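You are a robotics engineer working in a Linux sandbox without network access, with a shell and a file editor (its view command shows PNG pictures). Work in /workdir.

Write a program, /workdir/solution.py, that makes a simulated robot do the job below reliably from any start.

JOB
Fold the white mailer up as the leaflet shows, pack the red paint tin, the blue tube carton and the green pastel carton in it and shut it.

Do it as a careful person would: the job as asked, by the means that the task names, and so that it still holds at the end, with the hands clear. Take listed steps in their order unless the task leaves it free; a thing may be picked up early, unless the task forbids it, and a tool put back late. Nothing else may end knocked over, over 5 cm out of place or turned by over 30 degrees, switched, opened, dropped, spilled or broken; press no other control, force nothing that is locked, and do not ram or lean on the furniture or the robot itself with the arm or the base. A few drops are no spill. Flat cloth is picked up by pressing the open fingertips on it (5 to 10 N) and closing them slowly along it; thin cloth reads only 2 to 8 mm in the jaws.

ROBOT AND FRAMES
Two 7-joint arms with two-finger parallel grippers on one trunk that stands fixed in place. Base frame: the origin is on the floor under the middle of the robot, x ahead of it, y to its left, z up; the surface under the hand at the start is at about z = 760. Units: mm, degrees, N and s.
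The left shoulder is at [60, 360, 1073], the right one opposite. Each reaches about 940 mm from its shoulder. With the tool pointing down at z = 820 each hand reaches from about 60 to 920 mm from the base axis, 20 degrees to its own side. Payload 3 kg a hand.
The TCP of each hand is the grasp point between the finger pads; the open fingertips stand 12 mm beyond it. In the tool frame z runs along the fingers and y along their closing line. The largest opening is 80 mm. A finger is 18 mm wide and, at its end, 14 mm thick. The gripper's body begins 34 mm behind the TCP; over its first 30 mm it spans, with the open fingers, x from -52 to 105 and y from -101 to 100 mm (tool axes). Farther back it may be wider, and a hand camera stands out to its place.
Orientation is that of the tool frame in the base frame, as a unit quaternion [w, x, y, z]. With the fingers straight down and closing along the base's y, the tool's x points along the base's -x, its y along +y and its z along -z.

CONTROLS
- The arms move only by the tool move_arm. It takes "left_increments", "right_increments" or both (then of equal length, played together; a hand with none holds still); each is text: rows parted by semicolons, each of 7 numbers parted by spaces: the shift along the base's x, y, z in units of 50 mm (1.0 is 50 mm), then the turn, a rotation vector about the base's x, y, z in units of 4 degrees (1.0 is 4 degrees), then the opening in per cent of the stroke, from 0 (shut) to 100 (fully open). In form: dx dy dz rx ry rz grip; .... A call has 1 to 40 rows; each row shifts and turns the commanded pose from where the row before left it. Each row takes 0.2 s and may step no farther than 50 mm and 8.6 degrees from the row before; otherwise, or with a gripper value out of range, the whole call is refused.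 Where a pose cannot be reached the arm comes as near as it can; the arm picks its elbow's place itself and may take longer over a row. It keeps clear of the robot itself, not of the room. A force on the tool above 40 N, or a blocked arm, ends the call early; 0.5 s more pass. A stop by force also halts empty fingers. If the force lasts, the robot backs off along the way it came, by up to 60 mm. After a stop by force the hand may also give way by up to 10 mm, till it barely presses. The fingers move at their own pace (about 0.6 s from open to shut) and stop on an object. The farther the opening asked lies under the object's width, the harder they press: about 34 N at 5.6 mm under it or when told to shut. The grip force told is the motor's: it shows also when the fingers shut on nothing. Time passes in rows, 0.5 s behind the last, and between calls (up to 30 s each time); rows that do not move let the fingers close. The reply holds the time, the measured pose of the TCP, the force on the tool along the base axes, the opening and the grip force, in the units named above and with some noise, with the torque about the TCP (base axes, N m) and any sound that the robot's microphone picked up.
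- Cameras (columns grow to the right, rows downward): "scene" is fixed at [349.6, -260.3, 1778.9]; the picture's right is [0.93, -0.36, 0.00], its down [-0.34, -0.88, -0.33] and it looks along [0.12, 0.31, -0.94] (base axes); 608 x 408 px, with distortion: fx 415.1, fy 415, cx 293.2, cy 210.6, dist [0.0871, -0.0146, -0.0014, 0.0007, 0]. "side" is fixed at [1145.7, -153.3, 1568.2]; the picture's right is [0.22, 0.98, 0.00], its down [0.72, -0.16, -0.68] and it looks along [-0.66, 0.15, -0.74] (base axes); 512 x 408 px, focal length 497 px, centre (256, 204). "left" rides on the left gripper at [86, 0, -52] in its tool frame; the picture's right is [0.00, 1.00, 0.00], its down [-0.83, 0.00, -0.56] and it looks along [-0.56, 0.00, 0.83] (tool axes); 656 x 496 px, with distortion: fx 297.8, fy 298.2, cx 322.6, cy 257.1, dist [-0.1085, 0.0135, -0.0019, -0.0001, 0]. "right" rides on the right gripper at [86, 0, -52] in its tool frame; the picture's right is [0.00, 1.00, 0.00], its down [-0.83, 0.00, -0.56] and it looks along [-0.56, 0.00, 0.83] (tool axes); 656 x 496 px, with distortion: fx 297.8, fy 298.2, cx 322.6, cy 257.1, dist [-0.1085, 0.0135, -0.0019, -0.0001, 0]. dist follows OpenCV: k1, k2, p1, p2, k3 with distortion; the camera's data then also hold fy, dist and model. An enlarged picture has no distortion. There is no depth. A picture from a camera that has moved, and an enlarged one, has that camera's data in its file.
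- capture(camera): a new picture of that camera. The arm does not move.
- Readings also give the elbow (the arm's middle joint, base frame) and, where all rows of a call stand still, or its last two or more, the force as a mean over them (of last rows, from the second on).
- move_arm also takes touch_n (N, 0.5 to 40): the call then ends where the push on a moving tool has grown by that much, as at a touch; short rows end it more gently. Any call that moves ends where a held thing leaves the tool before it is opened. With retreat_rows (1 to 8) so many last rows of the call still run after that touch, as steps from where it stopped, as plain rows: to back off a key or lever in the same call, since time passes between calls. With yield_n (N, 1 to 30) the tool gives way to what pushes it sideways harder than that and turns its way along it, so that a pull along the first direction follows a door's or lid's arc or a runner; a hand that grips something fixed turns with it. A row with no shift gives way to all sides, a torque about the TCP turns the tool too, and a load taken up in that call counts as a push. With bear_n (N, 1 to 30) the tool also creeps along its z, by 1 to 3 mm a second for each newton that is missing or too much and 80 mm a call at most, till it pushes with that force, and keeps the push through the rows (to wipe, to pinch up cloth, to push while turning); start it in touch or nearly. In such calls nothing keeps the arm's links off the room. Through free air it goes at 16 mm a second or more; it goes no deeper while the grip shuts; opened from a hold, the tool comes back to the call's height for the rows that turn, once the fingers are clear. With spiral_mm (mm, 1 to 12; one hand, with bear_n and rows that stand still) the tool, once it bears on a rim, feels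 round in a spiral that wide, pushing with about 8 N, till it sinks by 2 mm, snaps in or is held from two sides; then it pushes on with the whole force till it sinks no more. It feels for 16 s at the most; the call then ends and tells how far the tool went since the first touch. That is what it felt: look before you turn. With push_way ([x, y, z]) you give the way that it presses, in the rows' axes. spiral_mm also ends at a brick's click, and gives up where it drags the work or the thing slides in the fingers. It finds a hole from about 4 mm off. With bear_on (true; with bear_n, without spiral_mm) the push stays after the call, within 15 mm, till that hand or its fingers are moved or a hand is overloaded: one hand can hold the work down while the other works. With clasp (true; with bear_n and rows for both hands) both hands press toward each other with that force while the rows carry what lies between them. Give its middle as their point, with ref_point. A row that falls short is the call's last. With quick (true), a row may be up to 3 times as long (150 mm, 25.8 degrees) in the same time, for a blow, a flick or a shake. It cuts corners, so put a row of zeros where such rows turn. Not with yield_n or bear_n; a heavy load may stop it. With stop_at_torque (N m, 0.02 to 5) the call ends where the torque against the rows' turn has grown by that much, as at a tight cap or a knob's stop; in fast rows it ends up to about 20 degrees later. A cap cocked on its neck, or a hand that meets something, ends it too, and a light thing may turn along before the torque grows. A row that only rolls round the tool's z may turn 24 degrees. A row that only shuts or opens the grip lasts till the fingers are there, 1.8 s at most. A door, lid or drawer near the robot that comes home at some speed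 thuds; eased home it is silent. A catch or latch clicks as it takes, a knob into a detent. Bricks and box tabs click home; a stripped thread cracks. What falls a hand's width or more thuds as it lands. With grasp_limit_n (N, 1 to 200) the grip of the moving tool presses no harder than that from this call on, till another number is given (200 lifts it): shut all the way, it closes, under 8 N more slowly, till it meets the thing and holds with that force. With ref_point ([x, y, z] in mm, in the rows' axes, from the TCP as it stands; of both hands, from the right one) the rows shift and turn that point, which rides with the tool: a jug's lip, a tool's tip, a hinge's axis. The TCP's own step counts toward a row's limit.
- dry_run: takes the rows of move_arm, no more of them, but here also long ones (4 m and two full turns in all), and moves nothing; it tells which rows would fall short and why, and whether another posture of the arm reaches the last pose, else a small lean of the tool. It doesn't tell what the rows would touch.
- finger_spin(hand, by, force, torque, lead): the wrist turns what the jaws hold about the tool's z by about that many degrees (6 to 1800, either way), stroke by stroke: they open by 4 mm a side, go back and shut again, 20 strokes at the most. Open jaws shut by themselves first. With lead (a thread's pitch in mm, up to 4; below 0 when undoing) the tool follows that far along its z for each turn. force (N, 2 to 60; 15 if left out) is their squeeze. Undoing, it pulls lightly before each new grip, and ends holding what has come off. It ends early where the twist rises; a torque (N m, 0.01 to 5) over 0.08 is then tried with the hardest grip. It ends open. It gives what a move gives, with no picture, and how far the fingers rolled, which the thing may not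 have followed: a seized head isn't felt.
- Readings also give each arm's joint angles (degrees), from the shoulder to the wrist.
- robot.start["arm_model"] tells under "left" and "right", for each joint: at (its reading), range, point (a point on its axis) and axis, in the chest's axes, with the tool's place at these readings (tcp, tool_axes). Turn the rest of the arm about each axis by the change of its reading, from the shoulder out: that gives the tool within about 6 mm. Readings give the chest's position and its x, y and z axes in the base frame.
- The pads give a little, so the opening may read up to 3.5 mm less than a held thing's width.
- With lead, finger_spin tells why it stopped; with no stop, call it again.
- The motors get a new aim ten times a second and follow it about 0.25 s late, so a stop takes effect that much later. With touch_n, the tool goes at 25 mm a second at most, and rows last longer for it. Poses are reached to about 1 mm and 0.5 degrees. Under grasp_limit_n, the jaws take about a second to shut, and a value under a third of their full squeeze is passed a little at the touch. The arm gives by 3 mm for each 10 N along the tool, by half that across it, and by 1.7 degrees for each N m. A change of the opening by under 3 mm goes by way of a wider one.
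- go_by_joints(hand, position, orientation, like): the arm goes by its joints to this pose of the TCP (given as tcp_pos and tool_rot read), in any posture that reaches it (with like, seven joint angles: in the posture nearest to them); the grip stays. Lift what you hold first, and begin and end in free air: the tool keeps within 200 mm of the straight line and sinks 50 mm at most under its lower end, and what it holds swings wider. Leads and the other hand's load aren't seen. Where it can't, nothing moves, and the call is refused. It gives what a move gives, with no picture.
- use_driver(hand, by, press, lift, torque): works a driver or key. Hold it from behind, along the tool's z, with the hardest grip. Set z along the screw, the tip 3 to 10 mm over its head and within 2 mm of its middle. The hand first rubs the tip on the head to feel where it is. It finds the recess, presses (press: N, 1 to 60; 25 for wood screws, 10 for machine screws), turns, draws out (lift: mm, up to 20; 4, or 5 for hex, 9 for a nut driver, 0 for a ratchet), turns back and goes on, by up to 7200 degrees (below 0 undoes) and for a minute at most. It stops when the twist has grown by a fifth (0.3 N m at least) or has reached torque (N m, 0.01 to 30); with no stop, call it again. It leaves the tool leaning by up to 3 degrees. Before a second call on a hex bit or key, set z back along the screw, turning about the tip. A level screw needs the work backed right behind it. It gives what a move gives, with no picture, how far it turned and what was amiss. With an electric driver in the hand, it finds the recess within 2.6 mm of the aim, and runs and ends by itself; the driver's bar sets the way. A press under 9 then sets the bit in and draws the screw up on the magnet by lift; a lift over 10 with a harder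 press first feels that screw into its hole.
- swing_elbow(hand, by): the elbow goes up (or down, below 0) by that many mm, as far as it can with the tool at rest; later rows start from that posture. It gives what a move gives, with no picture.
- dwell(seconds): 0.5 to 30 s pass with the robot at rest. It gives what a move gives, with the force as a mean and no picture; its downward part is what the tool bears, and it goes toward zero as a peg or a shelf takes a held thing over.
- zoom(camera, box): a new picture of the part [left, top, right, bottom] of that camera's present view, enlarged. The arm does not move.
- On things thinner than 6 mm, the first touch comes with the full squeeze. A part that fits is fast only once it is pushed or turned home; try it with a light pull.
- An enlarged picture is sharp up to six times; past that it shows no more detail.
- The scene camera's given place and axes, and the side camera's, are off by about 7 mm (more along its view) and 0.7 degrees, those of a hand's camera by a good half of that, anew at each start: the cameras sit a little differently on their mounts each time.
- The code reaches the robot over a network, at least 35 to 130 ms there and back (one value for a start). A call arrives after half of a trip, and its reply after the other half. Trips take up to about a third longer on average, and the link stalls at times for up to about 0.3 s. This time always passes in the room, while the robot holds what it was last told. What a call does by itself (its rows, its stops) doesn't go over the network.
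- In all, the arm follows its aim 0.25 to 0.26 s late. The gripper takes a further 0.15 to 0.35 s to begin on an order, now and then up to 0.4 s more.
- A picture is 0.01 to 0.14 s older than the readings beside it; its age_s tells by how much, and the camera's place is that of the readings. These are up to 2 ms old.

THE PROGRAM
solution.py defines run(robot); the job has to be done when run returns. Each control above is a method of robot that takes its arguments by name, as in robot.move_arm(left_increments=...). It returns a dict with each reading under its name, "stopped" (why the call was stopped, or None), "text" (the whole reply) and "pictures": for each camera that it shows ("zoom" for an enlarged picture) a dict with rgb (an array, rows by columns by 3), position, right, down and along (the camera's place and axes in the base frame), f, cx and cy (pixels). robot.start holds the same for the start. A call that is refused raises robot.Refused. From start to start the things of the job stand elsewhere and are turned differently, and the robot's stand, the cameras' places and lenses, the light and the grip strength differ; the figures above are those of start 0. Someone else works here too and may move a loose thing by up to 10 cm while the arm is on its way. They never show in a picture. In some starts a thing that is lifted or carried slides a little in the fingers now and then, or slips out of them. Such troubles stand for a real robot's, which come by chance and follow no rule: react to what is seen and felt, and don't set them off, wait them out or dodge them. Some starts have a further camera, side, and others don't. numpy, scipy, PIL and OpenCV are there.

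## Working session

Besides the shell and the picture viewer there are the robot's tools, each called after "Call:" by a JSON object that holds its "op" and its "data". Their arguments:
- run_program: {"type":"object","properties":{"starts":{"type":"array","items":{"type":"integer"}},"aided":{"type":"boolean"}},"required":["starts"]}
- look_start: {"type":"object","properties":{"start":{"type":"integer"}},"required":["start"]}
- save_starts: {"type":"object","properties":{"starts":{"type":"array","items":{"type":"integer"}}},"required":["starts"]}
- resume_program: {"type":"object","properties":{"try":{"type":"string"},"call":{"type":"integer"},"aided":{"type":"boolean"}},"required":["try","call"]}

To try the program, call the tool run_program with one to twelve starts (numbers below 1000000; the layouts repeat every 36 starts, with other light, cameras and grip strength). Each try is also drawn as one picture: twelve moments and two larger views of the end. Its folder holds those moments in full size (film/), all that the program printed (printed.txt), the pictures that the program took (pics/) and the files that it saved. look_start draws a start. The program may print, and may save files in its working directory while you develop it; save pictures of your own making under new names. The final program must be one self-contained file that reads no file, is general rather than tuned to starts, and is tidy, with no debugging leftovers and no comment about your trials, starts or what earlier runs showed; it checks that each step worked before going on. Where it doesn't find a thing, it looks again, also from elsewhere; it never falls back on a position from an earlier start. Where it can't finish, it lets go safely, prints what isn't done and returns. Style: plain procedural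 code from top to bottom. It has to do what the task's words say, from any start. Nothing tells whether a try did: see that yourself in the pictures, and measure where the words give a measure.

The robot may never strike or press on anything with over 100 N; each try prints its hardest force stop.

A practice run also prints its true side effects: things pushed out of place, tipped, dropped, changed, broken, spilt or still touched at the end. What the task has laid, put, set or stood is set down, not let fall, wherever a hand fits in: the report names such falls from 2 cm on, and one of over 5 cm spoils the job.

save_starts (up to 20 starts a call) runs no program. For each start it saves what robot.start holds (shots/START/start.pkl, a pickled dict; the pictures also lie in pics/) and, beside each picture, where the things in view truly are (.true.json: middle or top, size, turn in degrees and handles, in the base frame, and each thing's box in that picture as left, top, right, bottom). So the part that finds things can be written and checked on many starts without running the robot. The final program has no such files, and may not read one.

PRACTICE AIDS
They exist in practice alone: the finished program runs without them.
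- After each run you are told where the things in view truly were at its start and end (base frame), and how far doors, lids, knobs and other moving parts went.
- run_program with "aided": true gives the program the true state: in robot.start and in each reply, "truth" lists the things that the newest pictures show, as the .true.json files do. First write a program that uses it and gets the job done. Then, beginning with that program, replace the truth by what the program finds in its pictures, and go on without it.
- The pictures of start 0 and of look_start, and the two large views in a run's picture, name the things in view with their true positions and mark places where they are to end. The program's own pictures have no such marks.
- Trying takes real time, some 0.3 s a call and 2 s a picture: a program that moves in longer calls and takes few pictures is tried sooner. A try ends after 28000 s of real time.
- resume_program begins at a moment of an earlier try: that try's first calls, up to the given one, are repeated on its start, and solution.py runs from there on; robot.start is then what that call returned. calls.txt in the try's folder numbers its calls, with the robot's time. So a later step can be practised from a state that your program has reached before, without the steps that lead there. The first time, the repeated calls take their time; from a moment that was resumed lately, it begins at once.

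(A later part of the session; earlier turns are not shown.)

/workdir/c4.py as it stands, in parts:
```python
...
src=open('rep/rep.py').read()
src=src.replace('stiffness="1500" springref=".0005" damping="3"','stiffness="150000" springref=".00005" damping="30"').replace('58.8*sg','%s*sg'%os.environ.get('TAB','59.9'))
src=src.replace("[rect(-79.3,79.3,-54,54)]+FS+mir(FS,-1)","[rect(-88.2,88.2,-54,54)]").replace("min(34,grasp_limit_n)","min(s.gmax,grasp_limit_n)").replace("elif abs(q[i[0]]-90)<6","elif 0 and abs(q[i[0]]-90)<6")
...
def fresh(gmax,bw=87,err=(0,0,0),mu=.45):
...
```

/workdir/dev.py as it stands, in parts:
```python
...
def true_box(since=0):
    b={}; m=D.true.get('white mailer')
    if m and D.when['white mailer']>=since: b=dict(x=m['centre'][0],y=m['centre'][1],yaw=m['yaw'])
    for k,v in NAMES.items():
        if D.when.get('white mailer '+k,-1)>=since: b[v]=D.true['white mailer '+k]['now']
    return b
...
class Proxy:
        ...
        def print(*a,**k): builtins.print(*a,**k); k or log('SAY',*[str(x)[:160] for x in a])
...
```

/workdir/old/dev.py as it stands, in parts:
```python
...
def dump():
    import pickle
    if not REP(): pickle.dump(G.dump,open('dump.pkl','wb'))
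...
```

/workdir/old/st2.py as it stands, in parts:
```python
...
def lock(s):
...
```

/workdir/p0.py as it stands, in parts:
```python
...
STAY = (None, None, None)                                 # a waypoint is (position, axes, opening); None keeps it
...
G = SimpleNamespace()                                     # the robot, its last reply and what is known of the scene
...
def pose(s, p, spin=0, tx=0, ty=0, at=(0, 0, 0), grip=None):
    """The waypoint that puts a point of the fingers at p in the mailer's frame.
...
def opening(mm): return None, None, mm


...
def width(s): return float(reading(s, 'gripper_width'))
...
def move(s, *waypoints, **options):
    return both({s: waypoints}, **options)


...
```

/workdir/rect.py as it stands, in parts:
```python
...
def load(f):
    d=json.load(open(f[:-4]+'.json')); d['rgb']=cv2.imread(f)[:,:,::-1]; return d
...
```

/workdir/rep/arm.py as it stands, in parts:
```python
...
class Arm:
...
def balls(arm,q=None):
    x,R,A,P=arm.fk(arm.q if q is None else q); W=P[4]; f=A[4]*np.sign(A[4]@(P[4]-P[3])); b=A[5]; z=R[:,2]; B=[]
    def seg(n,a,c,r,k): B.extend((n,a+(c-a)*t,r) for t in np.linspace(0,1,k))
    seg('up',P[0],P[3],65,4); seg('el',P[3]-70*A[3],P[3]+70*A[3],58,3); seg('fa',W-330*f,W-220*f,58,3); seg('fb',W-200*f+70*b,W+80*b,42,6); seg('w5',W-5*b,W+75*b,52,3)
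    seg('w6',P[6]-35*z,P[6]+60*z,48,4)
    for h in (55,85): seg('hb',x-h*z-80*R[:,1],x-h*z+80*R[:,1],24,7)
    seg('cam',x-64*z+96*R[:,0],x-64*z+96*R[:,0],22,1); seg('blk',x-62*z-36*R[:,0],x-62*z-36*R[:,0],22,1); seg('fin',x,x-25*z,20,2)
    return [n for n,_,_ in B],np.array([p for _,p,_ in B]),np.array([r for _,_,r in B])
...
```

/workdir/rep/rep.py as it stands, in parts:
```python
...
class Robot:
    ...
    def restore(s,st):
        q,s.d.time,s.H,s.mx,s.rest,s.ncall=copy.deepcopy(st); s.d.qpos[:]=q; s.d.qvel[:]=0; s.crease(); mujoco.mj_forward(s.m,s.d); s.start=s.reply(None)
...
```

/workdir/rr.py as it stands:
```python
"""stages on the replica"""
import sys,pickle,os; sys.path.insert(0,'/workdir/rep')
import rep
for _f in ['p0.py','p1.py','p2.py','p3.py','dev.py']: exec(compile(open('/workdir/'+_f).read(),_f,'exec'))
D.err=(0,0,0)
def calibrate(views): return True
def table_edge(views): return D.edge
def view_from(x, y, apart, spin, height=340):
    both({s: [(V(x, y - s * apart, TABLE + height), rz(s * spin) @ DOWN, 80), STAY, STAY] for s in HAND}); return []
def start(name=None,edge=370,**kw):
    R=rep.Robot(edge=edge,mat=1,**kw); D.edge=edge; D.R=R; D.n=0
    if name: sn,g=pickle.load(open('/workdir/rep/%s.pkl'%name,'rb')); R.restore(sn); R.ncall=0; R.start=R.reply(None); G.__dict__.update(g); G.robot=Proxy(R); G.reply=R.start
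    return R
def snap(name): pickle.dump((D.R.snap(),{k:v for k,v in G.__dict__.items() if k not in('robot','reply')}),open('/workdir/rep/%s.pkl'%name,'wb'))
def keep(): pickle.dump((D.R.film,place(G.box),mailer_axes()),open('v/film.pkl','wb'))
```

```bash
cd /workdir; python3 - <<'E'
s=open('c4.py').read()
s=s.replace("""src.replace('stiffness="1500" springref=".0005" damping="3"','stiffness="150000" springref=".00005" damping="30"')""","""src.replace('range="-.003 0" stiffness="1500" springref=".0005" damping="3" armature=".01"','range="-.00001 .00001" solreflimit=".004 1" solimplimit=".99 .999 .001" armature=".3"')""")
open('c4.py','w').write(s)
E
time python3 c4.py
```

```text
 bw87 fw90 o90 t105 i14 w48.0 F(-0 0 3) |  bw87 fw89 o90 t106 i31 w36.1 F(-2 -0 4) | 
g34 bw87 fw89 o89 t98 i64 w19.6 F(-13 -2 5) | 
g24 bw87 fw89 o89 t101 i59 w20.4 F(-14 -2 5) | 
g20 bw87 fw89 o89 t103 i57 w20.6 F(-15 -2 5) | 
g16 bw87 fw89 o89 t103 i57 w20.8 F(-15 -2 5) | 
g12 bw87 fw89 o89 t103 i57 w20.9 F(-15 -2 5) | 
real	0m5.829s
user	0m5.988s
sys	0m0.044s
```

```bash
cd /workdir; cat > c5.py <<'E'
exec(open('c4.py').read().split("if __name__")[0])
s=-1
def A(grip,z,x=90.5,ty=0): return pose(s,(x-grip/2,-8,z),ty=ty,grip=grip)
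def base(): move(s, A(24,27), STAY, A(16,27), STAY, A(0,27,85.2), STAY, STAY, step=6)
def wait(): base(); move(s,*[STAY]*10)
def low(): move(s, A(36,21), A(24,21), STAY, A(16,21), STAY, A(0,21,85.2), STAY, STAY, step=6)
def rise(): move(s, A(36,20), A(28,21), STAY, A(22,22), STAY, A(16,23), STAY, A(0,24,85.2), STAY, STAY, step=6)
def again():
    low()
    for k in range(3): move(s, opening(width(s)+5), STAY, opening(0), STAY, STAY)
def follow():
    move(s,A(36,21),step=6)
    for k in range(5):
        w=width(s); move(s, A(0,21,90.5-max(9,w-8)/2), STAY, STAY, STAY,step=6)
def roll():
    move(s, A(36,24,90.5,-6), A(24,24,90.5,-6), STAY, A(16,24,90.5,-6), STAY, A(0,24,84,-6), STAY, A(0,22,85.2,3), STAY, STAY, step=6,turn=2)
def rock():
    low()
    for k in range(3): move(s, A(0,21,85.2,5), A(0,21,85.2,0), STAY,turn=2)
def out(): move(s, A(36,21), A(24,21), STAY, A(16,21), STAY, A(0,21,87.5), STAY, STAY, step=6)
def up(): low(); move(s,A(0,25,85.2),STAY,STAY,step=1)
for mu in map(float,sys.argv[1].split(',')):
  for v in sys.argv[3].split(','):
    print('\nmu',mu,v,end=' ')
    for g in map(int,sys.argv[2].split(',')):
        R=fresh(g,mu=mu); sn,gg=pickle.load(open('rep/lock.pkl','rb')); R.restore(sn); G.__dict__.update(gg); G.reply=R.start
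        for h in R.H.values(): h['lim']=g
        try: globals()[v]()
        except Mishap: print('M',end='')
        b=true_box(); print('g%d t%.0f w%.1f'%(g,b['top',-1],width(-1)),end=' | ',flush=True)
E
time python3 c5.py .1,.2,.3 34,24,16 base,low
```

```text
mu 0.1 base g34 t71 w9.2 | g24 t71 w9.2 | g16 t71 w9.3 | 
mu 0.1 low g34 t71 w9.1 | g24 t71 w9.2 | g16 t71 w9.2 | 
mu 0.2 base g34 t71 w9.2 | g24 t71 w9.2 | g16 t83 w16.0 | 
mu 0.2 low g34 t71 w9.1 | g24 t71 w9.2 | g16 t71 w9.2 | 
mu 0.3 base g34 t70 w9.2 | g24 t96 w19.2 | g16 t101 w20.4 | 
mu 0.3 low g34 t70 w9.1 | g24 t71 w9.2 | g16 t71 w9.2 | 
real	0m7.459s
user	0m7.625s
sys	0m0.036s
```

```bash
cd /workdir; time python3 c5.py .35,.45 30,20,14 low,rise,again,follow,roll,rock,out,up
```

```text
mu 0.35 low g30 t71 w9.2 | g20 t86 w18.1 | g14 t94 w20.6 | 
mu 0.35 rise g30 t71 w9.1 | g20 t71 w9.2 | g14 t71 w9.5 | 
mu 0.35 again g30 t71 w9.1 | g20 t71 w9.2 | g14 t71 w9.2 | 
mu 0.35 follow g30 t71 w9.1 | g20 t71 w9.2 | g14 t93 w20.7 | 
mu 0.35 roll g30 t71 w9.6 | g20 t71 w9.8 | g14 t71 w10.3 | 
mu 0.35 rock g30 t71 w9.2 | g20 t71 w9.2 | g14 t71 w9.2 | 
mu 0.35 out g30 t72 w9.1 | g20 t71 w9.2 | g14 t71 w9.4 | 
mu 0.35 up g30 t71 w9.2 | g20 t71 w9.2 | g14 t71 w9.5 | 
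mu 0.45 low g30 t75 w13.3 | g20 t96 w21.0 | g14 t101 w22.4 | 
mu 0.45 rise g30 t71 w9.1 | g20 t71 w9.4 | g14 t89 w19.4 | 
mu 0.45 again g30 t71 w9.1 | g20 t71 w9.2 | g14 t83 w18.0 | 
mu 0.45 follow g30 t71 w9.1 | g20 t71 w9.2 | g14 t97 w21.9 | 
mu 0.45 roll g30 t71 w9.6 | g20 t71 w9.8 | g14 t100 w21.1 | 
mu 0.45 rock g30 t71 w9.2 | g20 t71 w9.2 | g14 t71 w9.3 | 
mu 0.45 out g30 t71 w9.1 | g20 t87 w18.4 | g14 t94 w20.7 | 
mu 0.45 up g30 t71 w9.2 | g20 t89 w18.9 | g14 t94 w20.5 | 
real	0m35.867s
user	0m36.001s
sys	0m0.067s
```

```bash
cd /workdir; python3 dv.py 036_start35 250 253 lwt,liw p; python3 dv.py 036_start26 229 232 lwt,liw p;  python3 dv.py 036_start22 251 253 lwt,liw p; python3 dv.py 036_start8 78 112 fw,wm p | cut -c1-200
```

```text
250lock_side: 70 110 l(85 -8 29) F(0 -1 8) w9.2
251lock_side: 81 100 l(85 -7 20) F(0 -1 14) w9.6
252lock_side: 81 99 l(85 -7 19) F(0 0 1) w14.4
253lock_side: 89 91 l(84 -7 16) F(1 -1 17) w14.4
229lock_side: 70 110 l(85 -8 29) F(1 -1 6) w8.8
230lock_side: 83 97 l(85 -7 16) F(2 0 14) w9.5
231lock_side: 83 96 l(85 -6 17) F(0 0 1) w14.4
232lock_side: 88 92 l(84 -6 16) F(1 -3 16) w14.4
251raise_side: 79 41 l(65 -9 39) F(2 0 3) w48.9
252lock_side: 85 54 l(72 -8 31) F(1 0 3) w36.6
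253lock_side: 76 94 l(83 -8 29) F(-2 0 4) w14.6
78fold_up: 1 (2 -1 2)0/0
79fold_up: 1 (2 -1 2)0/0
80fold_up: - (2 -1 2)0/0 r(120 87 327) F(0 0 0) w79.6 l(179 88 329) F(0 0 0) w79.9
81fold_up: - (2 -1 2)0/0
82fold_up: - (2 -1 2)0/0
83home: - (-1 -1 2)-0/0 r(247 -14 187) F(0 0 0) w79.6 l(253 -11 188) F(1 -1 -1) w79.9
84front_wall: 1 (-1 -1 2)-0/0 r(88 31 8) F(-1 0 0) w79.6 l(57 -130 -15) F(0 0 0) w0.2
85press: 1 (-2 -1 1)-0/0 r(88 31 3) F(1 -1 4) w79.2
86press: 1 (-2 -1 1)-0/0 r(88 31 3) F(6 -6 22) w79.2
87front_wall: 1 (-2 0 1)-0/0 l(58 -118 -15) F(2 -4 -1) w0.2
88front_wall: 38 (-3 2 2)-1/0 l(58 -105 23) F(1 -4 -4) w0.2
89front_wall: 89 (-3 2 1)-1/0 l(57 -62 39) F(0 -4 0) w0.2
90front_wall: 136 (-2 4 1)-1/0 l(57 -32 26) F(2 -2 6) w0.2 STOPn row 7 (right hand): the force on the tool passed its limit at 40
91back_off: 133 (-2 5 1)-2/0 l(57 -32 26) F(4 -2 2) w15.6
92back_off: 73 (-2 12 1)-4/0 l(58 -55 88) F(0 0 0) w16.0
93back_off: 73 (-2 12 1)-4/0 l(108 -54 250) F(-1 1 0) w16.0
94home: 73 (-2 12 1)-4/0 l(252 -11 189) F(0 0 1) w16.0
95back_off: 73 (-2 12 1)-4/0 r(88 34 3) F(0 -1 4) w79.6
96back_off: 73 (-2 12 2)-4/0 r(89 34 73) F(0 0 0) w79.7
97back_off: 73 (-2 12 2)-4/0 r(138 33 248) F(0 -1 0) w79.7
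98home: - (-2 12 2)-4/0 r(246 -12 188) F(1 0 0) w79.7
99home: - (-2 12 2)-4/0 r(247 -13 188) F(1 0 0) w79.7
100fold_up: 73 (-2 12 2)-4/0 r(121 35 328) F(0 -1 0) w79.7 l(182 36 328) F(0 1 1) w79.9
101fold_up: 73 (-2 12 2)-4/0
102fold_up: 73 (-2 12 2)-4/0
103fold_up: 73 (-2 12 2)-4/0 r(114 -58 327) F(0 0 0) w79.7 l(182 -53 329) F(0 -1 0) w79.9
104fold_up: 73 (-2 12 2)-4/0
105fold_up: 73 (-2 12 2)-4/0
106fold_up: - (-2 12 2)-4/0 r(119 89 329) F(0 0 0) w79.7 l(182 87 327) F(0 1 -1) w79.9
107fold_up: - (-2 12 2)-4/0
108fold_up: - (-2 12 2)-4/0
109home: 73 (-1 -3 2)0/0 r(249 -9 188) F(0 -1 -1) w79.7 l(249 -44 188) F(0 -1 -1) w79.9
110carry: 84 (-1 -1 2)0/0 l(39 -58 37) F(0 0 4) w2.7
111carry: 73 (-1 -1 1)-0/0 l(41 -58 100) F(0 0 0) w29.8
112home: 73 (-1 -1 1)-0/0 r(163 149 187) F(0 0 -1) w79.7 l(176 -219 187) F(-1 0 0) w29.8
```

```bash
cd /workdir; cat > fw.py <<'E'
import sys,glob,pickle,numpy as np
f=lambda v:'('+' '.join('%.0f'%x for x in v).replace('-0','0')+')'
for run in sorted(glob.glob('runs/%s*'%sys.argv[1])):
    D=pickle.load(open(sorted(glob.glob(run+'/**/dump.pkl',recursive=True))[-1],'rb'))
    idx=[i for i,d in enumerate(D) if d['tag']=='front_wall']
    print(run[9:],f(D[idx[0]]['c'][:2]),end=' ')
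    for i in [idx[1]-1]+idx[1:5]:
        d=D[i]; print('R'+f(d['R'].T@d['right_wrist_force']),end='')
    d=D[idx[4]]; print(' L',f(d['R'].T@d['left_wrist_force']),'Tr',np.round(d['right_torque'],1),'jl',f(d['left_joint angles']),'jr',f(d['right_joint angles']))
E
python3 fw.py 036; python3 - <<'E'
import pickle,glob
D=pickle.load(open(sorted(glob.glob('/workdir/runs/036_start8/**/dump.pkl',recursive=True))[-1],'rb'))
print(D[89]['text'][:900])
E
```

```text
start12 (378 3) R(7 -2 23)R(5 -1 20)R(2 1 22)R(2 1 22)R(1 0 22) L (0 -7 5) Tr [ 0.1 -0.  -0.5] jl (-86 -23 133 157 -30 -7 -103) jr (-38 56 65 139 -82 49 -85)
start13 (475 0) R(7 -4 23)R(3 -2 22)R(3 0 22)R(2 0 21)R(2 1 20) L (0 -7 5) Tr [-0.1 -0.  -0.5] jl (-28 44 61 137 -95 42 -73) jr (-37 65 66 124 -80 57 -100)
start16 (406 -2) R(5 -2 19)R(5 0 22)R(4 0 23)R(3 0 21)R(2 0 20) L (-1 -7 5) Tr [-0.   0.  -0.5] jl (-23 36 61 145 -95 39 -61) jr (-39 60 66 134 -82 53 -94)
start22 (506 13) R(6 -6 23)R(4 -3 22)R(4 -1 22)R(4 -1 23)R(3 1 21) L (-2 -7 6) Tr [-0.   0.1 -0.5] jl (-34 51 64 135 -98 48 -78) jr (-32 64 63 118 -76 56 -103)
start26 (503 3) R(4 -4 22)R(3 -3 22)R(2 -1 21)R(1 0 23)R(2 1 22) L (-1 -6 4) Tr [-0.1  0.  -0.5] jl (-29 47 61 134 -96 44 -78) jr (-36 67 66 119 -79 59 -102)
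start28 (376 -2) R(4 -2 21)R(4 -2 22)R(4 -2 24)R(3 -1 23)R(3 0 22) L (-1 -8 5) Tr [-0.1 -0.  -0.6] jl (-16 29 56 148 -93 34 -57) jr (-42 63 69 139 -86 56 -89)
start3 (425 1) R(5 -3 22)R(5 -1 21)R(3 1 20)R(4 -1 22)R(4 2 23) L (-1 -7 6) Tr [-0.2  0.  -0.5] jl (-25 38 60 144 -96 39 -66) jr (-39 62 66 132 -82 55 -94)
start31 (473 2) R(7 -4 21)R(3 -2 23)R(3 -1 22)R(3 0 21)R(2 0 22) L (-2 -7 6) Tr [-0.1  0.  -0.5] jl (-31 47 64 138 -98 46 -73) jr (-37 64 66 125 -80 57 -99)
start35 (454 1) R(6 -3 20)R(4 -2 22)R(3 0 22)R(3 0 22)R(2 1 22) L (-2 -7 4) Tr [ 0.  -0.  -0.4] jl (-30 46 64 140 -97 46 -71) jr (-39 64 67 128 -81 57 -97)
start8 (552 -3) R(6 -6 22)R(4 -4 21)R(2 1 21)R(2 0 23)R(1 0 3) L (-2 -2 6) Tr [-0.   0.  -0.1] jl (-30 55 63 127 -96 50 -82) jr (-32 66 63 111 -75 58 -110)
t: 155.5
left_tcp_pos: [516.0, 53.5, 797.1]
left_tool_rot: [0.0, 0.987, 0.003, 0.158]
left_wrist_force: [-1.8, 2.0, 5.9]
left_mean force: [-10.3, 4.22, 8.41]
left_torque: [-0.02, -0.05, 0.0]
left_gripper_width: 0.2
left_finger_force: 15.5
left_joint angles: [-30.3, 55.3, 63.4, 127.0, -96.0, 50.4, -82.5]
left_elbow: [340.6, 436.7, 1221.9]
right_tcp_pos: [587.0, -90.9, 775.3]
right_tool_rot: [0.0, 1.0, -0.006, 0.003]
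right_wrist_force: [0.5, -0.9, 2.6]
right_mean force: [1.45, -5.22, 23.8]
right_torque: [-0.02, 0.02, -0.08]
right_gripper_width: 79.6
right_finger_force: 0.1
right_joint angles: [-31.9, 66.1, 63.1, 110.9, -74.6, 57.8, -110.5]
right_elbow: [357.3, -458.9, 1168.0]
left joints allow a turn about the tool's z of: [120.0, -200.0]
chest position: [0.0, -0.0, 1073.0]
chest axes: [[1.0, 0.0, 0.0001], [0.0, 1.0, 0.0], [-0.0001, 0.0, 1.0]]
stops so far: 1, the hardest at 40 N
stopped i
```

```bash
cd /workdir; cat hg.py | head -30; cat rep/arm.py | tail -16; python3 - <<'E'
import pickle,glob,numpy as np,sys
from scipy.spatial.transform import Rotation as Rot
from itertools import product
for run in('036_start8','036_start26'):
  D=pickle.load(open(sorted(glob.glob('/workdir/runs/%s/**/dump.pkl'%run,recursive=True))[-1],'rb'))
  idx=[i for i,d in enumerate(D) if d['tag']=='front_wall']
  B=dict(body=([-20,-100,-110],[20,100,-34]),block=([-52,-17,-80],[-20,17,-44]),cam=([80,-13,-80],[112,13,-48]))
  for i in idx[:5]:
    d=D[i]; P={}
    for h in('left','right'):
        q=d[h+'_tool_rot']; R=Rot.from_quat([*q[1:],q[0]]).as_matrix()
        P[h]={k:np.array(list(product(*[np.linspace(a,b,12) for a,b in zip(*v)])))@R.T+d[h+'_tcp_pos'] for k,v in B.items()}
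    from scipy.spatial.distance import cdist
    o=sorted((cdist(a,b).min(),ka,kb) for ka,a in P['left'].items() for kb,b in P['right'].items())
    print(run,d['n'],['%.0f %s-%s'%x for x in o[:3]], d.get('left_mean force'),d.get('right_mean force'))
E
```

```text
from rect import *
fs=sorted(glob.glob('runs/006_start0/pics/0*.png'))[4:]; print(fs)
def ortho(f,xr,zr,s,y=-250,g=20):
    p=load(f); xs=np.arange(xr[0],xr[1],1/s); zs=np.arange(zr[1],zr[0],-1/s); X,Z=np.meshgrid(xs,zs)
    P=np.stack([520+X,y+0*X,950+Z],-1); uv=proj(p,P).astype(np.float32)
    o=cv2.remap(p['rgb'][:,:,::-1].copy(),uv[...,0],uv[...,1],cv2.INTER_CUBIC)
    o=np.clip(o*1.6,0,255).astype(np.uint8)
    for x in range(xr[0],xr[1],g): cv2.line(o,(int((x-xr[0])*s),0),(int((x-xr[0])*s),2000),(255,0,0),1); cv2.putText(o,str(x),(int((x-xr[0])*s)+2,12),0,.4,(0,0,255),1)
    for z in range(zr[0],zr[1],g): cv2.line(o,(0,int((zr[1]-z)*s)),(2000,int((zr[1]-z)*s)),(255,0,0),1); cv2.putText(o,str(z),(2,int((zr[1]-z)*s)-2),0,.4,(0,0,255),1)
    return o
a=np.hstack([ortho(fs[1],(-140,140),(-20,180),3),ortho(fs[4],(-140,140),(-20,180),3)])
b=np.hstack([ortho(fs[2],(-60,60),(-20,60),7,g=10),ortho(fs[5],(-60,60),(-20,60),7,g=10)])
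cv2.imwrite('v/o.png',np.vstack([a,b]))
            if hit.any(): J=J*~hit; Ji=J.T@np.linalg.inv(J@J.T+lam**2*np.eye(6)); dq=Ji@e
            if k and it==0: dq+=(np.eye(7)-Ji@J)@(k*np.radians(nom-q))
            q=np.clip(q+np.degrees(W*dq),*s.rng.T)
            if np.linalg.norm(e)<.05 and it: break
        s.q=q; return np.linalg.norm(e)
def balls(arm,q=None):
    x,R,A,P=arm.fk(arm.q if q is None else q); W=P[4]; f=A[4]*np.sign(A[4]@(P[4]-P[3])); b=A[5]; z=R[:,2]; B=[]
    def seg(n,a,c,r,k): B.extend((n,a+(c-a)*t,r) for t in np.linspace(0,1,k))
    seg('up',P[0],P[3],65,4); seg('el',P[3]-70*A[3],P[3]+70*A[3],58,3); seg('fa',W-330*f,W-220*f,58,3); seg('fb',W-200*f+70*b,W+80*b,42,6); seg('w5',W-5*b,W+75*b,52,3)
    seg('w6',P[6]-35*z,P[6]+60*z,48,4)
    for h in (55,85): seg('hb',x-h*z-80*R[:,1],x-h*z+80*R[:,1],24,7)
    seg('cam',x-64*z+96*R[:,0],x-64*z+96*R[:,0],22,1); seg('blk',x-62*z-36*R[:,0],x-62*z-36*R[:,0],22,1); seg('fin',x,x-25*z,20,2)
    return [n for n,_,_ in B],np.array([p for _,p,_ in B]),np.array([r for _,_,r in B])
def gap(L,Rr,ql=None,qr=None):
    n1,p1,r1=balls(L,ql); n2,p2,r2=balls(Rr,qr); d=np.linalg.norm(p1[:,None]-p2[None],axis=2)-r1[:,None]-r2[None]; i,j=np.unravel_index(d.argmin(),d.shape)
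    return d.min(),n1[i]+'-'+n2[j]
036_start8 84 ['55 cam-body', '107 body-block', '115 cam-block'] None None
036_start8 87 ['47 cam-body', '96 body-block', '115 cam-block'] [-1.99, 0.67, -0.18] [-4.48, -5.27, 20.89]
036_start8 88 ['39 cam-body', '81 body-block', '108 body-body'] None None
036_start8 89 ['32 cam-body', '47 body-block', '70 body-body'] None None
036_start8 90 ['29 body-block', '32 cam-body', '42 body-body'] [-10.3, 4.22, 8.41] [1.45, -5.22, 23.8]
036_start26 82 ['55 cam-body', '109 body-block', '113 cam-block'] None None
036_start26 85 ['46 cam-body', '96 body-block', '112 cam-block'] [-1.9, 0.93, 0.03] [-4.23, -3.27, 21.89]
036_start26 86 ['37 cam-body', '81 body-block', '109 body-body'] None None
036_start26 87 ['31 cam-body', '49 body-block', '75 body-body'] None None
036_start26 88 ['29 body-block', '31 cam-body', '43 body-body'] [-6.11, 0.88, 4.57] [0.26, -1.19, 22.65]
```

```bash
cd /workdir; head -20 rep/arm.py | cut -c1-220; cat > gp.py <<'E'
import sys,glob,pickle,numpy as np; sys.path.insert(0,'rep')
from arm import *
L,Rr=Arm('left'),Arm('right')
def gaps(d):
    n1,p1,r1=balls(L,np.array(d['left_joint angles'])); n2,p2,r2=balls(Rr,np.array(d['right_joint angles'])); dd=np.linalg.norm(p1[:,None]-p2[None],axis=2)-r1[:,None]-r2[None]
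    o={}
    for i in range(len(n1)):
        for j in range(len(n2)): k=n1[i]+'-'+n2[j]; o[k]=min(o.get(k,1e9),dd[i,j])
    return sorted(o.items(),key=lambda kv:kv[1])
if __name__=='__main__':
  for run in sorted(glob.glob('runs/%s*'%sys.argv[1])):
    D=pickle.load(open(sorted(glob.glob(run+'/**/dump.pkl',recursive=True))[-1],'rb')); best={}
    for d in D:
        if d['hands']:
            k,v=gaps(d)[0]
            if v<best.get(d['tag'],(35,))[0]: best[d['tag']]=(v,k)
    print(run[9:],' '.join('%s:%.0f(%s)'%(t,*v) for t,v in best.items()))
E
python3 gp.py 036_start[38]
```

```text
import numpy as np, pickle
from scipy.spatial.transform import Rotation as Rot
AM=pickle.load(open('/workdir/shots/0/start.pkl','rb'))['arm_model']; CH=np.array([0,0,1073.])
def rot(a,t):
    K=np.array([[0,-a[2],a[1]],[a[2],0,-a[0]],[-a[1],a[0],0]]); return np.eye(3)+np.sin(t)*K+(1-np.cos(t))*K@K
class Arm:
    def __init__(s,h):
        m=AM[h]; s.at=np.array(m['at']); s.ax=np.array(m['axis']); s.ax/=np.linalg.norm(s.ax,axis=1)[:,None]; s.pt=np.array(m['point'])+CH; s.tcp=np.array(m['tcp'])+CH; s.R0=np.array(m['tool_axes']).T
        s.rng=np.array(m['range']); s.q=s.at.copy()
    def fk(s,q):
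        R=np.eye(3); t=np.zeros(3); A=[]; P=[]
        for i in range(7):
            a=R@s.ax[i]; p=R@s.pt[i]+t; A.append(a); P.append(p); Q=rot(a,np.radians(q[i]-s.at[i])); R=Q@R; t=Q@(t-p)+p
        return R@s.tcp+t,R@s.R0,np.array(A),np.array(P)
    def ik(s,p,R,W=np.ones(7),k=0,nom=None,L=300,lam=3.,n=8):
        q=s.q.copy()
        for it in range(n):
            x,Q,A,P=s.fk(q); e=np.r_[p-x,L*Rot.from_matrix(R@Q.T).as_rotvec()]
            J=np.vstack([np.cross(A,x-P).T,L*A.T])*W; Ji=J.T@np.linalg.inv(J@J.T+lam**2*np.eye(6)); dq=Ji@e
            hit=((q>=s.rng[:,1]-1e-6)&(dq>0))|((q<=s.rng[:,0]+1e-6)&(dq<0))
start3 front_wall:25(cam-hb) back_ear:25(hb-hb) front_ear:15(w6-hb) raise_side:8(hb-w6) lock_side:10(w6-hb)
start31 front_wall:25(cam-hb) back_ear:25(hb-hb) front_ear:17(w6-hb) raise_side:7(hb-w6) lock_side:10(hb-w6)
start35 front_wall:25(cam-hb) back_ear:22(hb-hb) front_ear:13(hb-w6) raise_side:7(w6-hb) lock_side:10(w6-hb)
start8 front_wall:24(cam-hb) back_off:25(cam-hb) back_ear:21(hb-hb) front_ear:15(w6-hb)
```

```bash
cd /workdir; grep -h STOP runs/03[2345]*/log.txt | grep -v "as much\|left the tool" | cut -c1-110 | head -12; grep -n "def front_wall" -A8 p3_035.py | cut -c1-170; python3 dv.py 036_start8 236 275 fw,wm,rfe,lfe | cut -c1-1800
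```

```text
#11 t315 side (0 2 0)0/0 |  | r(231.3 -0.7 0.3) F(0.4 1.0 0.1) STOP touch
#20 t24  (0 0 1)0/0 |  | r(132.5 -310.9 329.5) F(0.7 -0.6 0.0) l(154.1 167.6 328.3) F(0.6 0.6 -0.6) STOP  row 
#20 t23  (0 0 2)0/1 |  | r(40.0 434.1 329.3) F(-0.2 0.3 0.0) l(-164.3 -106.8 328.0) F(0.2 0.1 -1.0) STOP  row 
#454 shut STOP stopped in row 3 (right hand): the force on the tool passed its limit at 43 N (the reading 
#171 back_wall STOP stopped in row 29 (right hand): the force on the tool passed its limit at 40 N (the readin
#266 raise_side STOP stopped in row 13 (left hand): the force on the tool passed its limit at 44 N (the readin
#13 survey STOP stopped in row 7 (right hand): the arm was blocked (forearm on something outside); the com 
#152 slide STOP stopped in row 2 (right hand): the force on the tool passed its limit at 45 N (the reading 
#176 slide STOP stopped in row 21 (right hand): the force on the tool passed its limit at 49 N (the readin 
#88 front_wall STOP stopped in row 7 (left hand): the force on the tool passed its limit at 40 N (the readings
#111 front_wall STOP stopped in row 5 (left hand): the force on the tool passed its limit at 44 N (the reading
#134 front_wall STOP stopped in row 5 (left hand): the force on the tool passed its limit at 40 N (the reading
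66:def front_wall():
67-    """Push against the jutting edge of the front wall, so that it rises with the finger, and fold it over."""
68-    def at(y, z, lean, up=0): return pose(-1, (58, y, z), 180, tx=lean, at=(0, 9, up), grip=0)
69-    both({1: [pose(1, (110, 25, 130), 110, grip=80), pose(1, (88, 25, 60), 180), pose(1, (88, 25, 8), 180)],
70-          -1: [pose(-1, (130, -100, 140), 110, grip=0), at(-122, 70, 12), at(-122, 1, 12, 13)]})
71-    press(1, 22)
72-    if G.box['front'] < 20:
73-        push = dict(bear_n=7, push_way=list(way(-1, (0, 1, 0))))
74-        move(-1, *[STAY] * 7, **push)
236home: - (-1 -1 1)0/0 77 -1 | 237home: - (-1 -1 1)0/0 77 -1 | 238home: - (-1 -1 1)0/0 77 -1 | 239hold_front: 77 (-9 16 2)-1/0 76 -1 | 240press: 88 (-10 2 1)0/0 76 -1 | 241press: 88 (-10 2 1)0/0 76 -1 | 242back_ear: 88 (-10 2 2)0/0 76 -1 | 243back_ear: 89 (-10 2 1)0/0 76 -1 | 244back_ear: 89 (-10 2 1)0/0 76 -1 | 245back_ear: 89 (-10 2 1)0/0 76 -1 | 246back_ear: 89 (-10 2 1)0/0 76 -1 | 247front_ear: 89 (-10 1 1)0/0 76 -1 | 248front_ear: 89 (-10 1 1)0/0 76 162 | 249front_ear: 89 (-10 1 1)0/0 76 97 | 250front_ear: 89 (-10 1 1)0/0 76 93 | 251home: 89 (-10 1 1)0/0 76 93 | 252let_go: - (-10 2 1)0/0 76 93 | 253home: - (-10 2 1)0/0 76 93 | 254home: - (-10 2 1)0/0 76 93 | 255fold_up: - (-10 2 1)0/0 76 93 | 256fold_up: - (-10 2 1)0/0 76 93 | 257fold_up: - (-10 2 1)0/0 76 93 | 258fold_up: 74 (-10 2 1)0/0 76 93 | 259fold_up: 74 (-10 2 1)0/0 76 93 | 260fold_up: 74 (-10 2 1)0/0 76 93 | 261fold_up: - (-10 2 1)0/0 76 93 | 262fold_up: - (-10 2 1)0/0 76 93 | 263fold_up: - (-10 2 1)0/0 76 93 | 264home: - (-1 -1 1)-0/0 76 93 | 265home: - (-1 -1 1)-0/0 76 93 | 266hold_front: 70 (-2 1 1)-0/0 76 93 | 267back_off: 69 (-2 1 1)-0/0 76 93 | 268back_off: 69 (-2 1 1)-0/0 76 93 | 269home: 69 (-2 1 1)-0/0 76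 93 | 270back_off: 69 (-2 1 1)-0/0 76 93 | 271back_off: 69 (-2 1 1)-0/0 76 93 | 272back_off: - (-2 1 1)-0/0 76 93 | 273home: - (-2 1 1)-0/0 76 93 | 274home: - (-2 1 1)-0/0 76 93 | 275fold_up: - (-2 1 1)-0/0 76 93 | 
```

```bash
cd /workdir; tail -3 runs/036_start16/log.txt | cut -c1-300; tail -3 runs/036_start26/log.txt | cut -c1-300; python3 - <<'E'
import sys,glob,pickle,numpy as np
f=lambda v:'('+' '.join('%.0f'%x for x in v).replace('-0','0')+')'
for run in ('036_start16','036_start26','036_start35','036_start31'):
    D=pickle.load(open(sorted(glob.glob('runs/'+run+'/**/dump.pkl',recursive=True))[-1],'rb')); print(run)
    for i,d in enumerate(D):
        if 'like' in d['kw'] and i>100:
            h=d['kw']['hand']; print(' ',d['n'],d['tag'],h[0],f(D[i-1][h+'_joint angles']),'->',f(d[h+'_joint angles']),'dt%.1f'%(d['t']-D[i-1]['t']))
    if run[-2:] in('16','26'):
        k=[i for i,d in enumerate(D) if d['tag']=='back_off'][0]; d=D[k-1]; print('  last',d['n'],d['tag'],*[f(d[h+x]) for h in('left','right') for x in('_tcp_pos','_joint angles')])
E
```

```text
L441 t840 q0.75 e(1.4 0.6 -0.8) lfe=97/90
#460 shut STOP stopped in row 3 (right hand): the held thing left the tool; the commanded pose is now the 
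SAY Stopped: it found no way there; nothing moved. Not done: shut it.
L246 t480 q0.70 e(0.2 -0.6 -0.9) lbe=97/90 low=93/90 rbe=96/89
L279 t545 q0.70 e(1.1 -0.6 0.2) lbe=97/89 rfe=98/90 row=92/90
SAY Stopped: it found no way there; nothing moved. Not done: fold the mailer up, pack it, shut it.
036_start16
  145 home r (-61 35 86 130 -44 57 7) -> (-61 35 86 130 -44 57 7) dt0.9
  146 home l (-88 33 94 136 -42 55 -11) -> (-87 41 94 135 -49 60 -6) dt1.0
  157 home r (-60 36 86 129 -44 57 7) -> (-61 36 86 129 -44 57 7) dt0.8
  158 home l (-88 41 94 136 -49 59 -7) -> (-87 41 94 136 -49 60 -7) dt0.8
  172 home r (-61 48 90 128 -55 65 13) -> (-61 36 86 129 -44 57 7) dt1.2
  175 home r (-61 36 86 129 -44 57 7) -> (-61 36 86 129 -44 57 7) dt0.8
  176 home l (-88 38 94 136 -47 58 -8) -> (-87 41 94 135 -49 60 -7) dt0.9
  187 home r (-61 35 86 130 -44 56 8) -> (-61 36 86 130 -44 56 7) dt0.8
  188 home l (-88 40 94 136 -49 58 -7) -> (-87 41 94 136 -49 59 -6) dt0.8
  202 home l (-85 56 96 134 -61 71 0) -> (-87 41 94 135 -49 60 -7) dt1.2
  205 home r (-60 35 86 129 -42 57 6) -> (-61 36 86 129 -44 57 7) dt0.9
  206 home l (-87 41 94 136 -50 59 -6) -> (-87 41 94 135 -49 60 -7) dt0.8
  217 home r (-61 35 86 130 -44 56 7) -> (-61 35 86 130 -44 56 7) dt0.8
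  218 home l (-87 41 94 136 -49 59 -6) -> (-87 41 94 136 -49 59 -6) dt0.8
  239 home l (-87 44 94 135 -52 62 -5) -> (-87 43 94 135 -51 61 -5) dt0.8
  242 home r (-60 34 86 129 -42 56 6) -> (-61 36 86 129 -44 57 7) dt0.8
  253 home r (-61 35 86 130 -44 56 7) -> (-61 35 86 130 -44 56 7) dt0.8
  272 home r (-61 38 87 129 -46 58 8) -> (-61 36 86 129 -44 57 8) dt0.9
  275 home r (-61 36 86 129 -44 57 7) -> (-61 36 86 129 -44 57 7) dt0.8
  276 home l (-87 40 94 136 -49 59 -7) -> (-87 40 94 136 -49 59 -7) dt0.8
  287 home r (-61 35 86 130 -44 56 7) -> (-61 35 86 130 -44 57 7) dt0.8
  288 home l (-87 40 94 135 -48 59 -8) -> (-87 41 94 135 -49 60 -6) dt0.8
  290 home r (-61 35 86 130 -44 57 7) -> (13 3 8 132 0 44 -23) dt3.6
  291 home l (-87 41 94 135 -49 59 -7) -> (-13 -2 16 139 1 43 -42) dt3.5
  300 home l (-22 -2 26 139 1 43 -42) -> (-7 -2 10 139 0 43 -42) dt1.6
  303 home r (-2 4 23 132 -2 45 -22) -> (9 3 13 132 -1 44 -23) dt1.4
  304 home l (-7 -2 10 139 1 43 -42) -> (-7 -2 10 139 1 43 -42) dt1.1
  323 home r (0 4 22 132 -2 44 -22) -> (14 3 8 132 -1 44 -23) dt1.2
  326 home l (-5 -2 9 139 0 43 -41) -> (-5 -2 9 139 0 43 -41) dt1.0
  347 home l (-4 -2 8 139 1 43 -42) -> (-4 -2 8 139 1 43 -42) dt1.0
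  359 home r (15 3 7 132 0 45 -23) -> (-58 22 81 131 -29 49 -3) dt3.0
  360 home l (1 -2 3 139 0 43 -42) -> (-88 37 94 136 -46 57 -9) dt3.5
  375 home r (-58 22 81 131 -28 49 -3) -> (-58 22 81 131 -29 49 -3) dt0.8
  376 home l (-87 44 94 135 -52 62 -5) -> (-88 38 94 136 -47 57 -8) dt0.9
  387 home r (-58 19 80 131 -26 48 -5) -> (-58 21 82 131 -29 50 -3) dt0.9
  388 home l (-88 37 94 136 -45 57 -9) -> (-88 37 94 136 -45 57 -9) dt0.8
  403 home r (-59 27 83 130 -35 52 1) -> (-59 25 83 130 -33 51 0) dt0.8
  404 home l (-88 36 94 136 -45 57 -9) -> (-88 36 94 136 -44 56 -10) dt0.8
  415 home r (-59 24 83 131 -31 50 -2) -> (-59 23 82 131 -30 49 -2) dt0.8
  416 home l (-88 34 94 136 -43 55 -11) -> (-88 34 94 136 -43 55 -10) dt0.8
  431 home r (-60 32 85 130 -41 55 5) -> (-60 31 85 130 -39 54 4) dt0.8
  432 home l (-88 34 94 136 -43 55 -11) -> (-89 33 94 136 -42 54 -11) dt0.8
  443 home r (-60 30 85 130 -38 54 4) -> (-60 29 84 130 -37 53 3) dt0.9
  444 home l (-89 32 94 137 -41 54 -12) -> (-89 32 94 137 -41 54 -12) dt0.8
  445 lie_down l (-89 32 94 137 -41 54 -12) -> (-25 25 12 120 64 83 35) dt4.8
  449 lie_down r (-60 29 84 130 -37 53 3) -> (-15 20 21 131 85 67 32) dt3.6
  466 home r (-16 20 22 131 85 67 33) -> (-58 22 81 131 -29 49 -3) dt3.4
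  470 home r (-57 20 80 131 -26 49 -5) -> (-58 22 81 131 -29 50 -3) dt0.8
  474 home l (-33 22 6 111 57 98 42) -> (-88 37 94 136 -46 57 -8) dt3.4
  last 466 home (580 303 930) (-25 25 12 121 64 83 35) (540 -170 960) (-58 22 81 131 -29 49 -3)
036_start26
  144 home r (-61 37 86 129 -45 58 8) -> (-61 36 86 129 -44 57 8) dt0.8
  145 home l (-88 33 93 136 -42 54 -11) -> (-87 41 94 136 -49 60 -7) dt1.0
  156 home r (-61 35 86 129 -43 57 7) -> (-61 35 86 129 -43 57 7) dt0.8
  157 home l (-87 40 94 135 -48 59 -7) -> (-88 41 94 136 -49 59 -7) dt0.7
  171 home r (-61 44 89 128 -52 63 12) -> (-61 36 86 129 -44 57 7) dt1.0
  174 home r (-61 36 86 129 -44 57 8) -> (-61 36 86 129 -44 57 7) dt0.8
  175 home l (-88 39 94 136 -47 59 -8) -> (-87 40 94 136 -49 59 -7) dt0.8
  186 home r (-60 36 86 129 -44 57 8) -> (-60 36 86 129 -44 57 7) dt0.7
  187 home l (-88 41 94 136 -49 60 -7) -> (-87 41 94 136 -49 60 -7) dt0.8
  203 home r (-60 34 85 129 -42 56 6) -> (-61 36 86 130 -44 57 7) dt0.8
  214 home r (-61 36 86 130 -44 57 8) -> (-61 36 86 129 -44 57 7) dt0.8
  237 home r (-61 34 86 130 -42 56 6) -> (-61 36 86 129 -44 57 7) dt0.8
  248 home r (-61 35 86 129 -44 57 7) -> (-61 35 86 130 -44 57 7) dt0.7
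  267 home r (-61 36 87 129 -45 58 8) -> (-61 36 86 129 -45 57 8) dt0.8
  270 home r (-61 36 86 129 -45 57 8) -> (-61 36 86 129 -45 57 8) dt0.8
  281 home r (-60 36 86 129 -44 57 8) -> (-61 36 86 129 -44 57 7) dt0.8
  286 home r (-60 35 86 129 -44 57 7) -> (12 3 10 132 -1 44 -23) dt3.1
  290 home l (-87 46 94 135 -54 63 -4) -> (-11 -2 15 139 1 43 -42) dt3.6
  last 282 home (540 328 960) (-86 46 94 135 -54 63 -4) (539 -170 960) (-61 36 86 129 -44 57 7)
036_start35
  125 home l (-77 28 91 135 -36 52 -6) -> (-76 38 92 134 -47 58 1) dt1.1
  164 home r (-61 36 86 129 -44 57 8) -> (-61 36 87 130 -44 57 7) dt1.6
  165 home l (-88 36 94 136 -45 57 -9) -> (-87 41 94 136 -49 59 -7) dt1.6
  176 home r (-60 36 86 129 -44 57 7) -> (-61 36 86 130 -44 57 7) dt0.8
  177 home l (-87 40 94 136 -49 59 -7) -> (-87 40 94 136 -49 59 -7) dt0.8
  191 home r (-61 44 88 129 -51 62 12) -> (-60 36 86 129 -44 58 7) dt1.0
  194 home r (-61 36 86 129 -44 57 7) -> (-61 36 86 129 -44 57 7) dt0.7
  195 home l (-87 38 94 135 -47 58 -8) -> (-87 41 94 135 -49 60 -7) dt0.9
  206 home r (-61 35 86 130 -44 57 7) -> (-61 35 86 129 -44 57 7) dt0.8
  207 home l (-87 41 94 136 -49 59 -6) -> (-88 41 94 136 -50 59 -6) dt0.8
  221 home l (-86 52 95 134 -58 68 -1) -> (-86 50 95 134 -56 66 -2) dt0.8
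  224 home r (-59 34 84 129 -42 56 6) -> (-60 36 86 129 -44 57 7) dt0.8
  235 home r (-60 35 86 129 -44 57 8) -> (-61 35 86 129 -44 57 7) dt0.8
  256 home l (-86 53 95 134 -59 68 0) -> (-86 52 95 134 -58 68 -1) dt0.9
  259 home r (-61 33 86 130 -41 56 6) -> (-61 36 86 129 -44 57 8) dt0.8
  260 home l (-86 52 95 134 -58 68 -1) -> (-86 50 95 134 -56 66 -2) dt0.9
  271 home r (-61 35 86 130 -44 57 7) -> (-61 35 86 130 -44 56 7) dt0.8
  290 home r (-61 37 86 129 -46 58 8) -> (-61 36 86 129 -44 57 8) dt0.8
  293 home r (-61 36 86 129 -44 57 7) -> (-61 36 86 129 -44 57 7) dt0.8
  304 home r (-61 35 86 130 -44 56 8) -> (-60 35 86 129 -44 57 7) dt0.8
  306 home r (-61 36 86 130 -44 56 7) -> (7 4 14 132 -1 44 -23) dt3.3
  307 home l (-86 48 94 135 -55 65 -3) -> (-13 -2 16 139 1 43 -42) dt3.4
  316 home l (-20 -2 24 139 1 43 -42) -> (3 -2 1 139 0 43 -42) dt1.4
  319 home r (-3 4 25 132 -2 44 -22) -> (8 3 14 132 -1 44 -23) dt1.4
  338 home r (2 4 20 132 -2 45 -22) -> (16 3 6 132 0 44 -23) dt1.1
  361 home l (-5 -2 8 138 0 44 -42) -> (-4 -2 8 139 0 43 -42) dt1.0
  373 home r (17 3 4 132 -1 45 -23) -> (-58 22 81 131 -29 50 -3) dt3.0
  374 home l (-1 -2 4 139 0 43 -42) -> (-90 27 94 137 -36 51 -16) dt3.5
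  389 home r (-58 22 81 131 -29 50 -3) -> (-58 22 81 131 -29 50 -3) dt0.8
  390 home l (-89 31 94 136 -40 53 -13) -> (-89 31 94 137 -40 53 -13) dt0.9
  401 home r (-59 20 82 131 -26 49 -5) -> (-58 22 81 131 -29 50 -3) dt0.9
  402 home l (-90 30 94 137 -39 52 -14) -> (-89 30 94 137 -39 52 -14) dt0.8
  417 home r (-61 32 86 130 -40 55 5) -> (-60 30 84 130 -38 54 4) dt0.8
  418 home l (-89 30 94 137 -38 53 -14) -> (-89 30 94 136 -38 53 -14) dt0.8
  429 home r (-60 30 84 130 -39 53 4) -> (-60 28 84 130 -37 52 3) dt0.9
  430 home l (-90 28 95 137 -37 52 -15) -> (-89 28 94 137 -37 51 -15) dt0.9
  445 home r (-60 34 86 130 -43 56 7) -> (-60 33 85 130 -40 55 5) dt0.8
  446 home l (-90 28 94 137 -37 51 -15) -> (-90 28 94 137 -37 51 -15) dt0.8
  457 home r (-62 32 86 130 -40 55 4) -> (-60 30 85 130 -39 54 4) dt0.9
  458 home l (-90 26 94 137 -35 50 -16) -> (-90 26 94 137 -35 51 -16) dt0.8
  459 lie_down l (-90 26 94 137 -35 51 -16) -> (-25 27 11 117 67 82 36) dt3.2
  463 lie_down r (-60 30 85 130 -39 54 4) -> (-3 28 9 116 81 73 38) dt3.8
  480 home r (-4 28 10 116 81 72 38) -> (-58 22 81 131 -29 50 -3) dt3.3
  481 home l (-25 27 11 118 67 82 36) -> (-90 27 94 137 -36 51 -16) dt3.3
  492 home r (-57 20 80 131 -27 49 -4) -> (-58 21 81 131 -28 49 -3) dt0.8
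  493 home l (-90 26 94 137 -34 50 -17) -> (-90 27 94 137 -36 51 -15) dt0.8
036_start31
  112 home r (-77 28 91 135 -36 52 -6) -> (-76 38 92 134 -47 58 1) dt1.1
  146 home r (-76 28 90 134 -36 52 -6) -> (-76 38 92 134 -46 58 1) dt1.0
  171 home l (-76 23 90 135 -31 50 -10) -> (-76 38 92 134 -46 58 1) dt1.2
  211 home r (-61 36 86 129 -45 57 8) -> (-61 36 86 129 -45 57 8) dt0.8
  212 home l (-88 40 94 136 -48 59 -7) -> (-87 41 94 136 -49 59 -7) dt0.8
  223 home r (-61 35 86 130 -44 57 7) -> (-61 35 86 129 -43 57 7) dt0.7
  224 home l (-87 40 94 136 -50 59 -6) -> (-87 41 94 136 -49 59 -7) dt0.8
  238 home r (-61 44 88 128 -52 62 12) -> (-61 36 86 129 -44 57 7) dt1.0
  241 home r (-60 36 86 129 -44 57 8) -> (-61 36 86 129 -44 57 7) dt0.8
  242 home l (-88 39 94 136 -47 58 -8) -> (-87 41 94 135 -49 60 -7) dt0.8
  253 home r (-61 35 87 130 -44 57 7) -> (-60 35 86 129 -44 57 7) dt0.8
  254 home l (-87 40 94 135 -49 59 -6) -> (-87 41 94 136 -49 59 -7) dt0.7
  270 home r (-61 34 86 129 -42 57 6) -> (-61 36 86 129 -44 57 7) dt0.8
  281 home r (-61 36 87 130 -45 57 8) -> (-61 36 86 129 -44 57 7) dt0.8
  304 home r (-60 33 85 129 -41 56 5) -> (-61 36 86 129 -44 57 7) dt0.9
  315 home r (-61 35 86 130 -44 57 8) -> (-61 35 86 129 -44 57 7) dt0.7
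  334 home r (-61 37 87 129 -46 58 8) -> (-61 36 86 129 -44 57 7) dt0.8
  337 home r (-61 36 86 129 -44 57 7) -> (-61 36 86 129 -44 57 7) dt0.8
  348 home r (-61 36 87 130 -44 57 8) -> (-61 36 86 130 -45 57 8) dt0.8
  350 home r (-61 36 86 129 -44 57 7) -> (13 3 8 132 -1 45 -23) dt3.6
  351 home l (-86 47 94 135 -54 63 -4) -> (-9 -2 13 139 0 43 -42) dt3.6
  360 home l (-17 -2 20 139 0 43 -41) -> (2 -2 1 139 0 43 -42) dt1.4
  363 home r (1 3 20 133 -1 45 -22) -> (17 3 4 132 0 45 -23) dt1.4
  404 home l (-6 -2 10 139 1 44 -42) -> (-6 -2 10 139 1 43 -42) dt1.0
  416 home r (12 3 9 132 -1 44 -24) -> (-58 22 81 131 -28 49 -3) dt2.8
  417 home l (-3 -2 6 139 0 43 -42) -> (-88 38 94 136 -46 57 -9) dt3.6
  432 home r (-58 22 81 131 -28 49 -3) -> (-58 22 81 131 -28 49 -4) dt0.8
  433 home l (-88 40 94 136 -48 59 -8) -> (-88 38 94 136 -46 57 -9) dt0.8
  444 home r (-58 20 81 131 -27 49 -4) -> (-58 21 81 131 -28 49 -4) dt0.8
  445 home l (-88 37 94 136 -46 57 -9) -> (-88 37 94 136 -46 57 -9) dt0.8
  460 home r (-60 25 84 131 -33 51 0) -> (-59 24 83 131 -32 51 -1) dt0.8
  461 home l (-88 37 94 136 -46 57 -9) -> (-88 36 94 136 -45 56 -9) dt0.8
  472 home r (-59 23 82 131 -30 50 -2) -> (-58 22 82 131 -29 49 -3) dt0.8
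  473 home l (-88 36 94 136 -44 56 -11) -> (-88 35 94 136 -44 56 -10) dt0.8
  488 home r (-60 26 84 130 -34 52 1) -> (-59 25 83 130 -33 51 0) dt0.8
  499 home r (-59 25 83 131 -32 51 -1) -> (-59 24 82 131 -31 50 -2) dt0.8
  500 home l (-88 34 94 136 -43 55 -11) -> (-88 34 94 136 -43 55 -11) dt0.8
  501 lie_down l (-88 34 94 136 -43 55 -11) -> (-24 28 12 115 68 81 37) dt3.3
  505 lie_down r (-59 24 82 131 -31 50 -2) -> (-2 30 7 113 80 74 39) dt3.3
  522 home r (-4 30 9 112 79 73 40) -> (-58 22 81 131 -29 49 -3) dt3.3
  523 home l (-24 29 12 116 68 80 37) -> (-88 37 94 136 -46 57 -9) dt3.4
  534 home r (-58 20 81 131 -26 49 -4) -> (-58 22 81 131 -28 50 -3) dt0.8
  535 home l (-88 37 94 136 -46 57 -9) -> (-88 37 94 136 -46 57 -9) dt0.8
```

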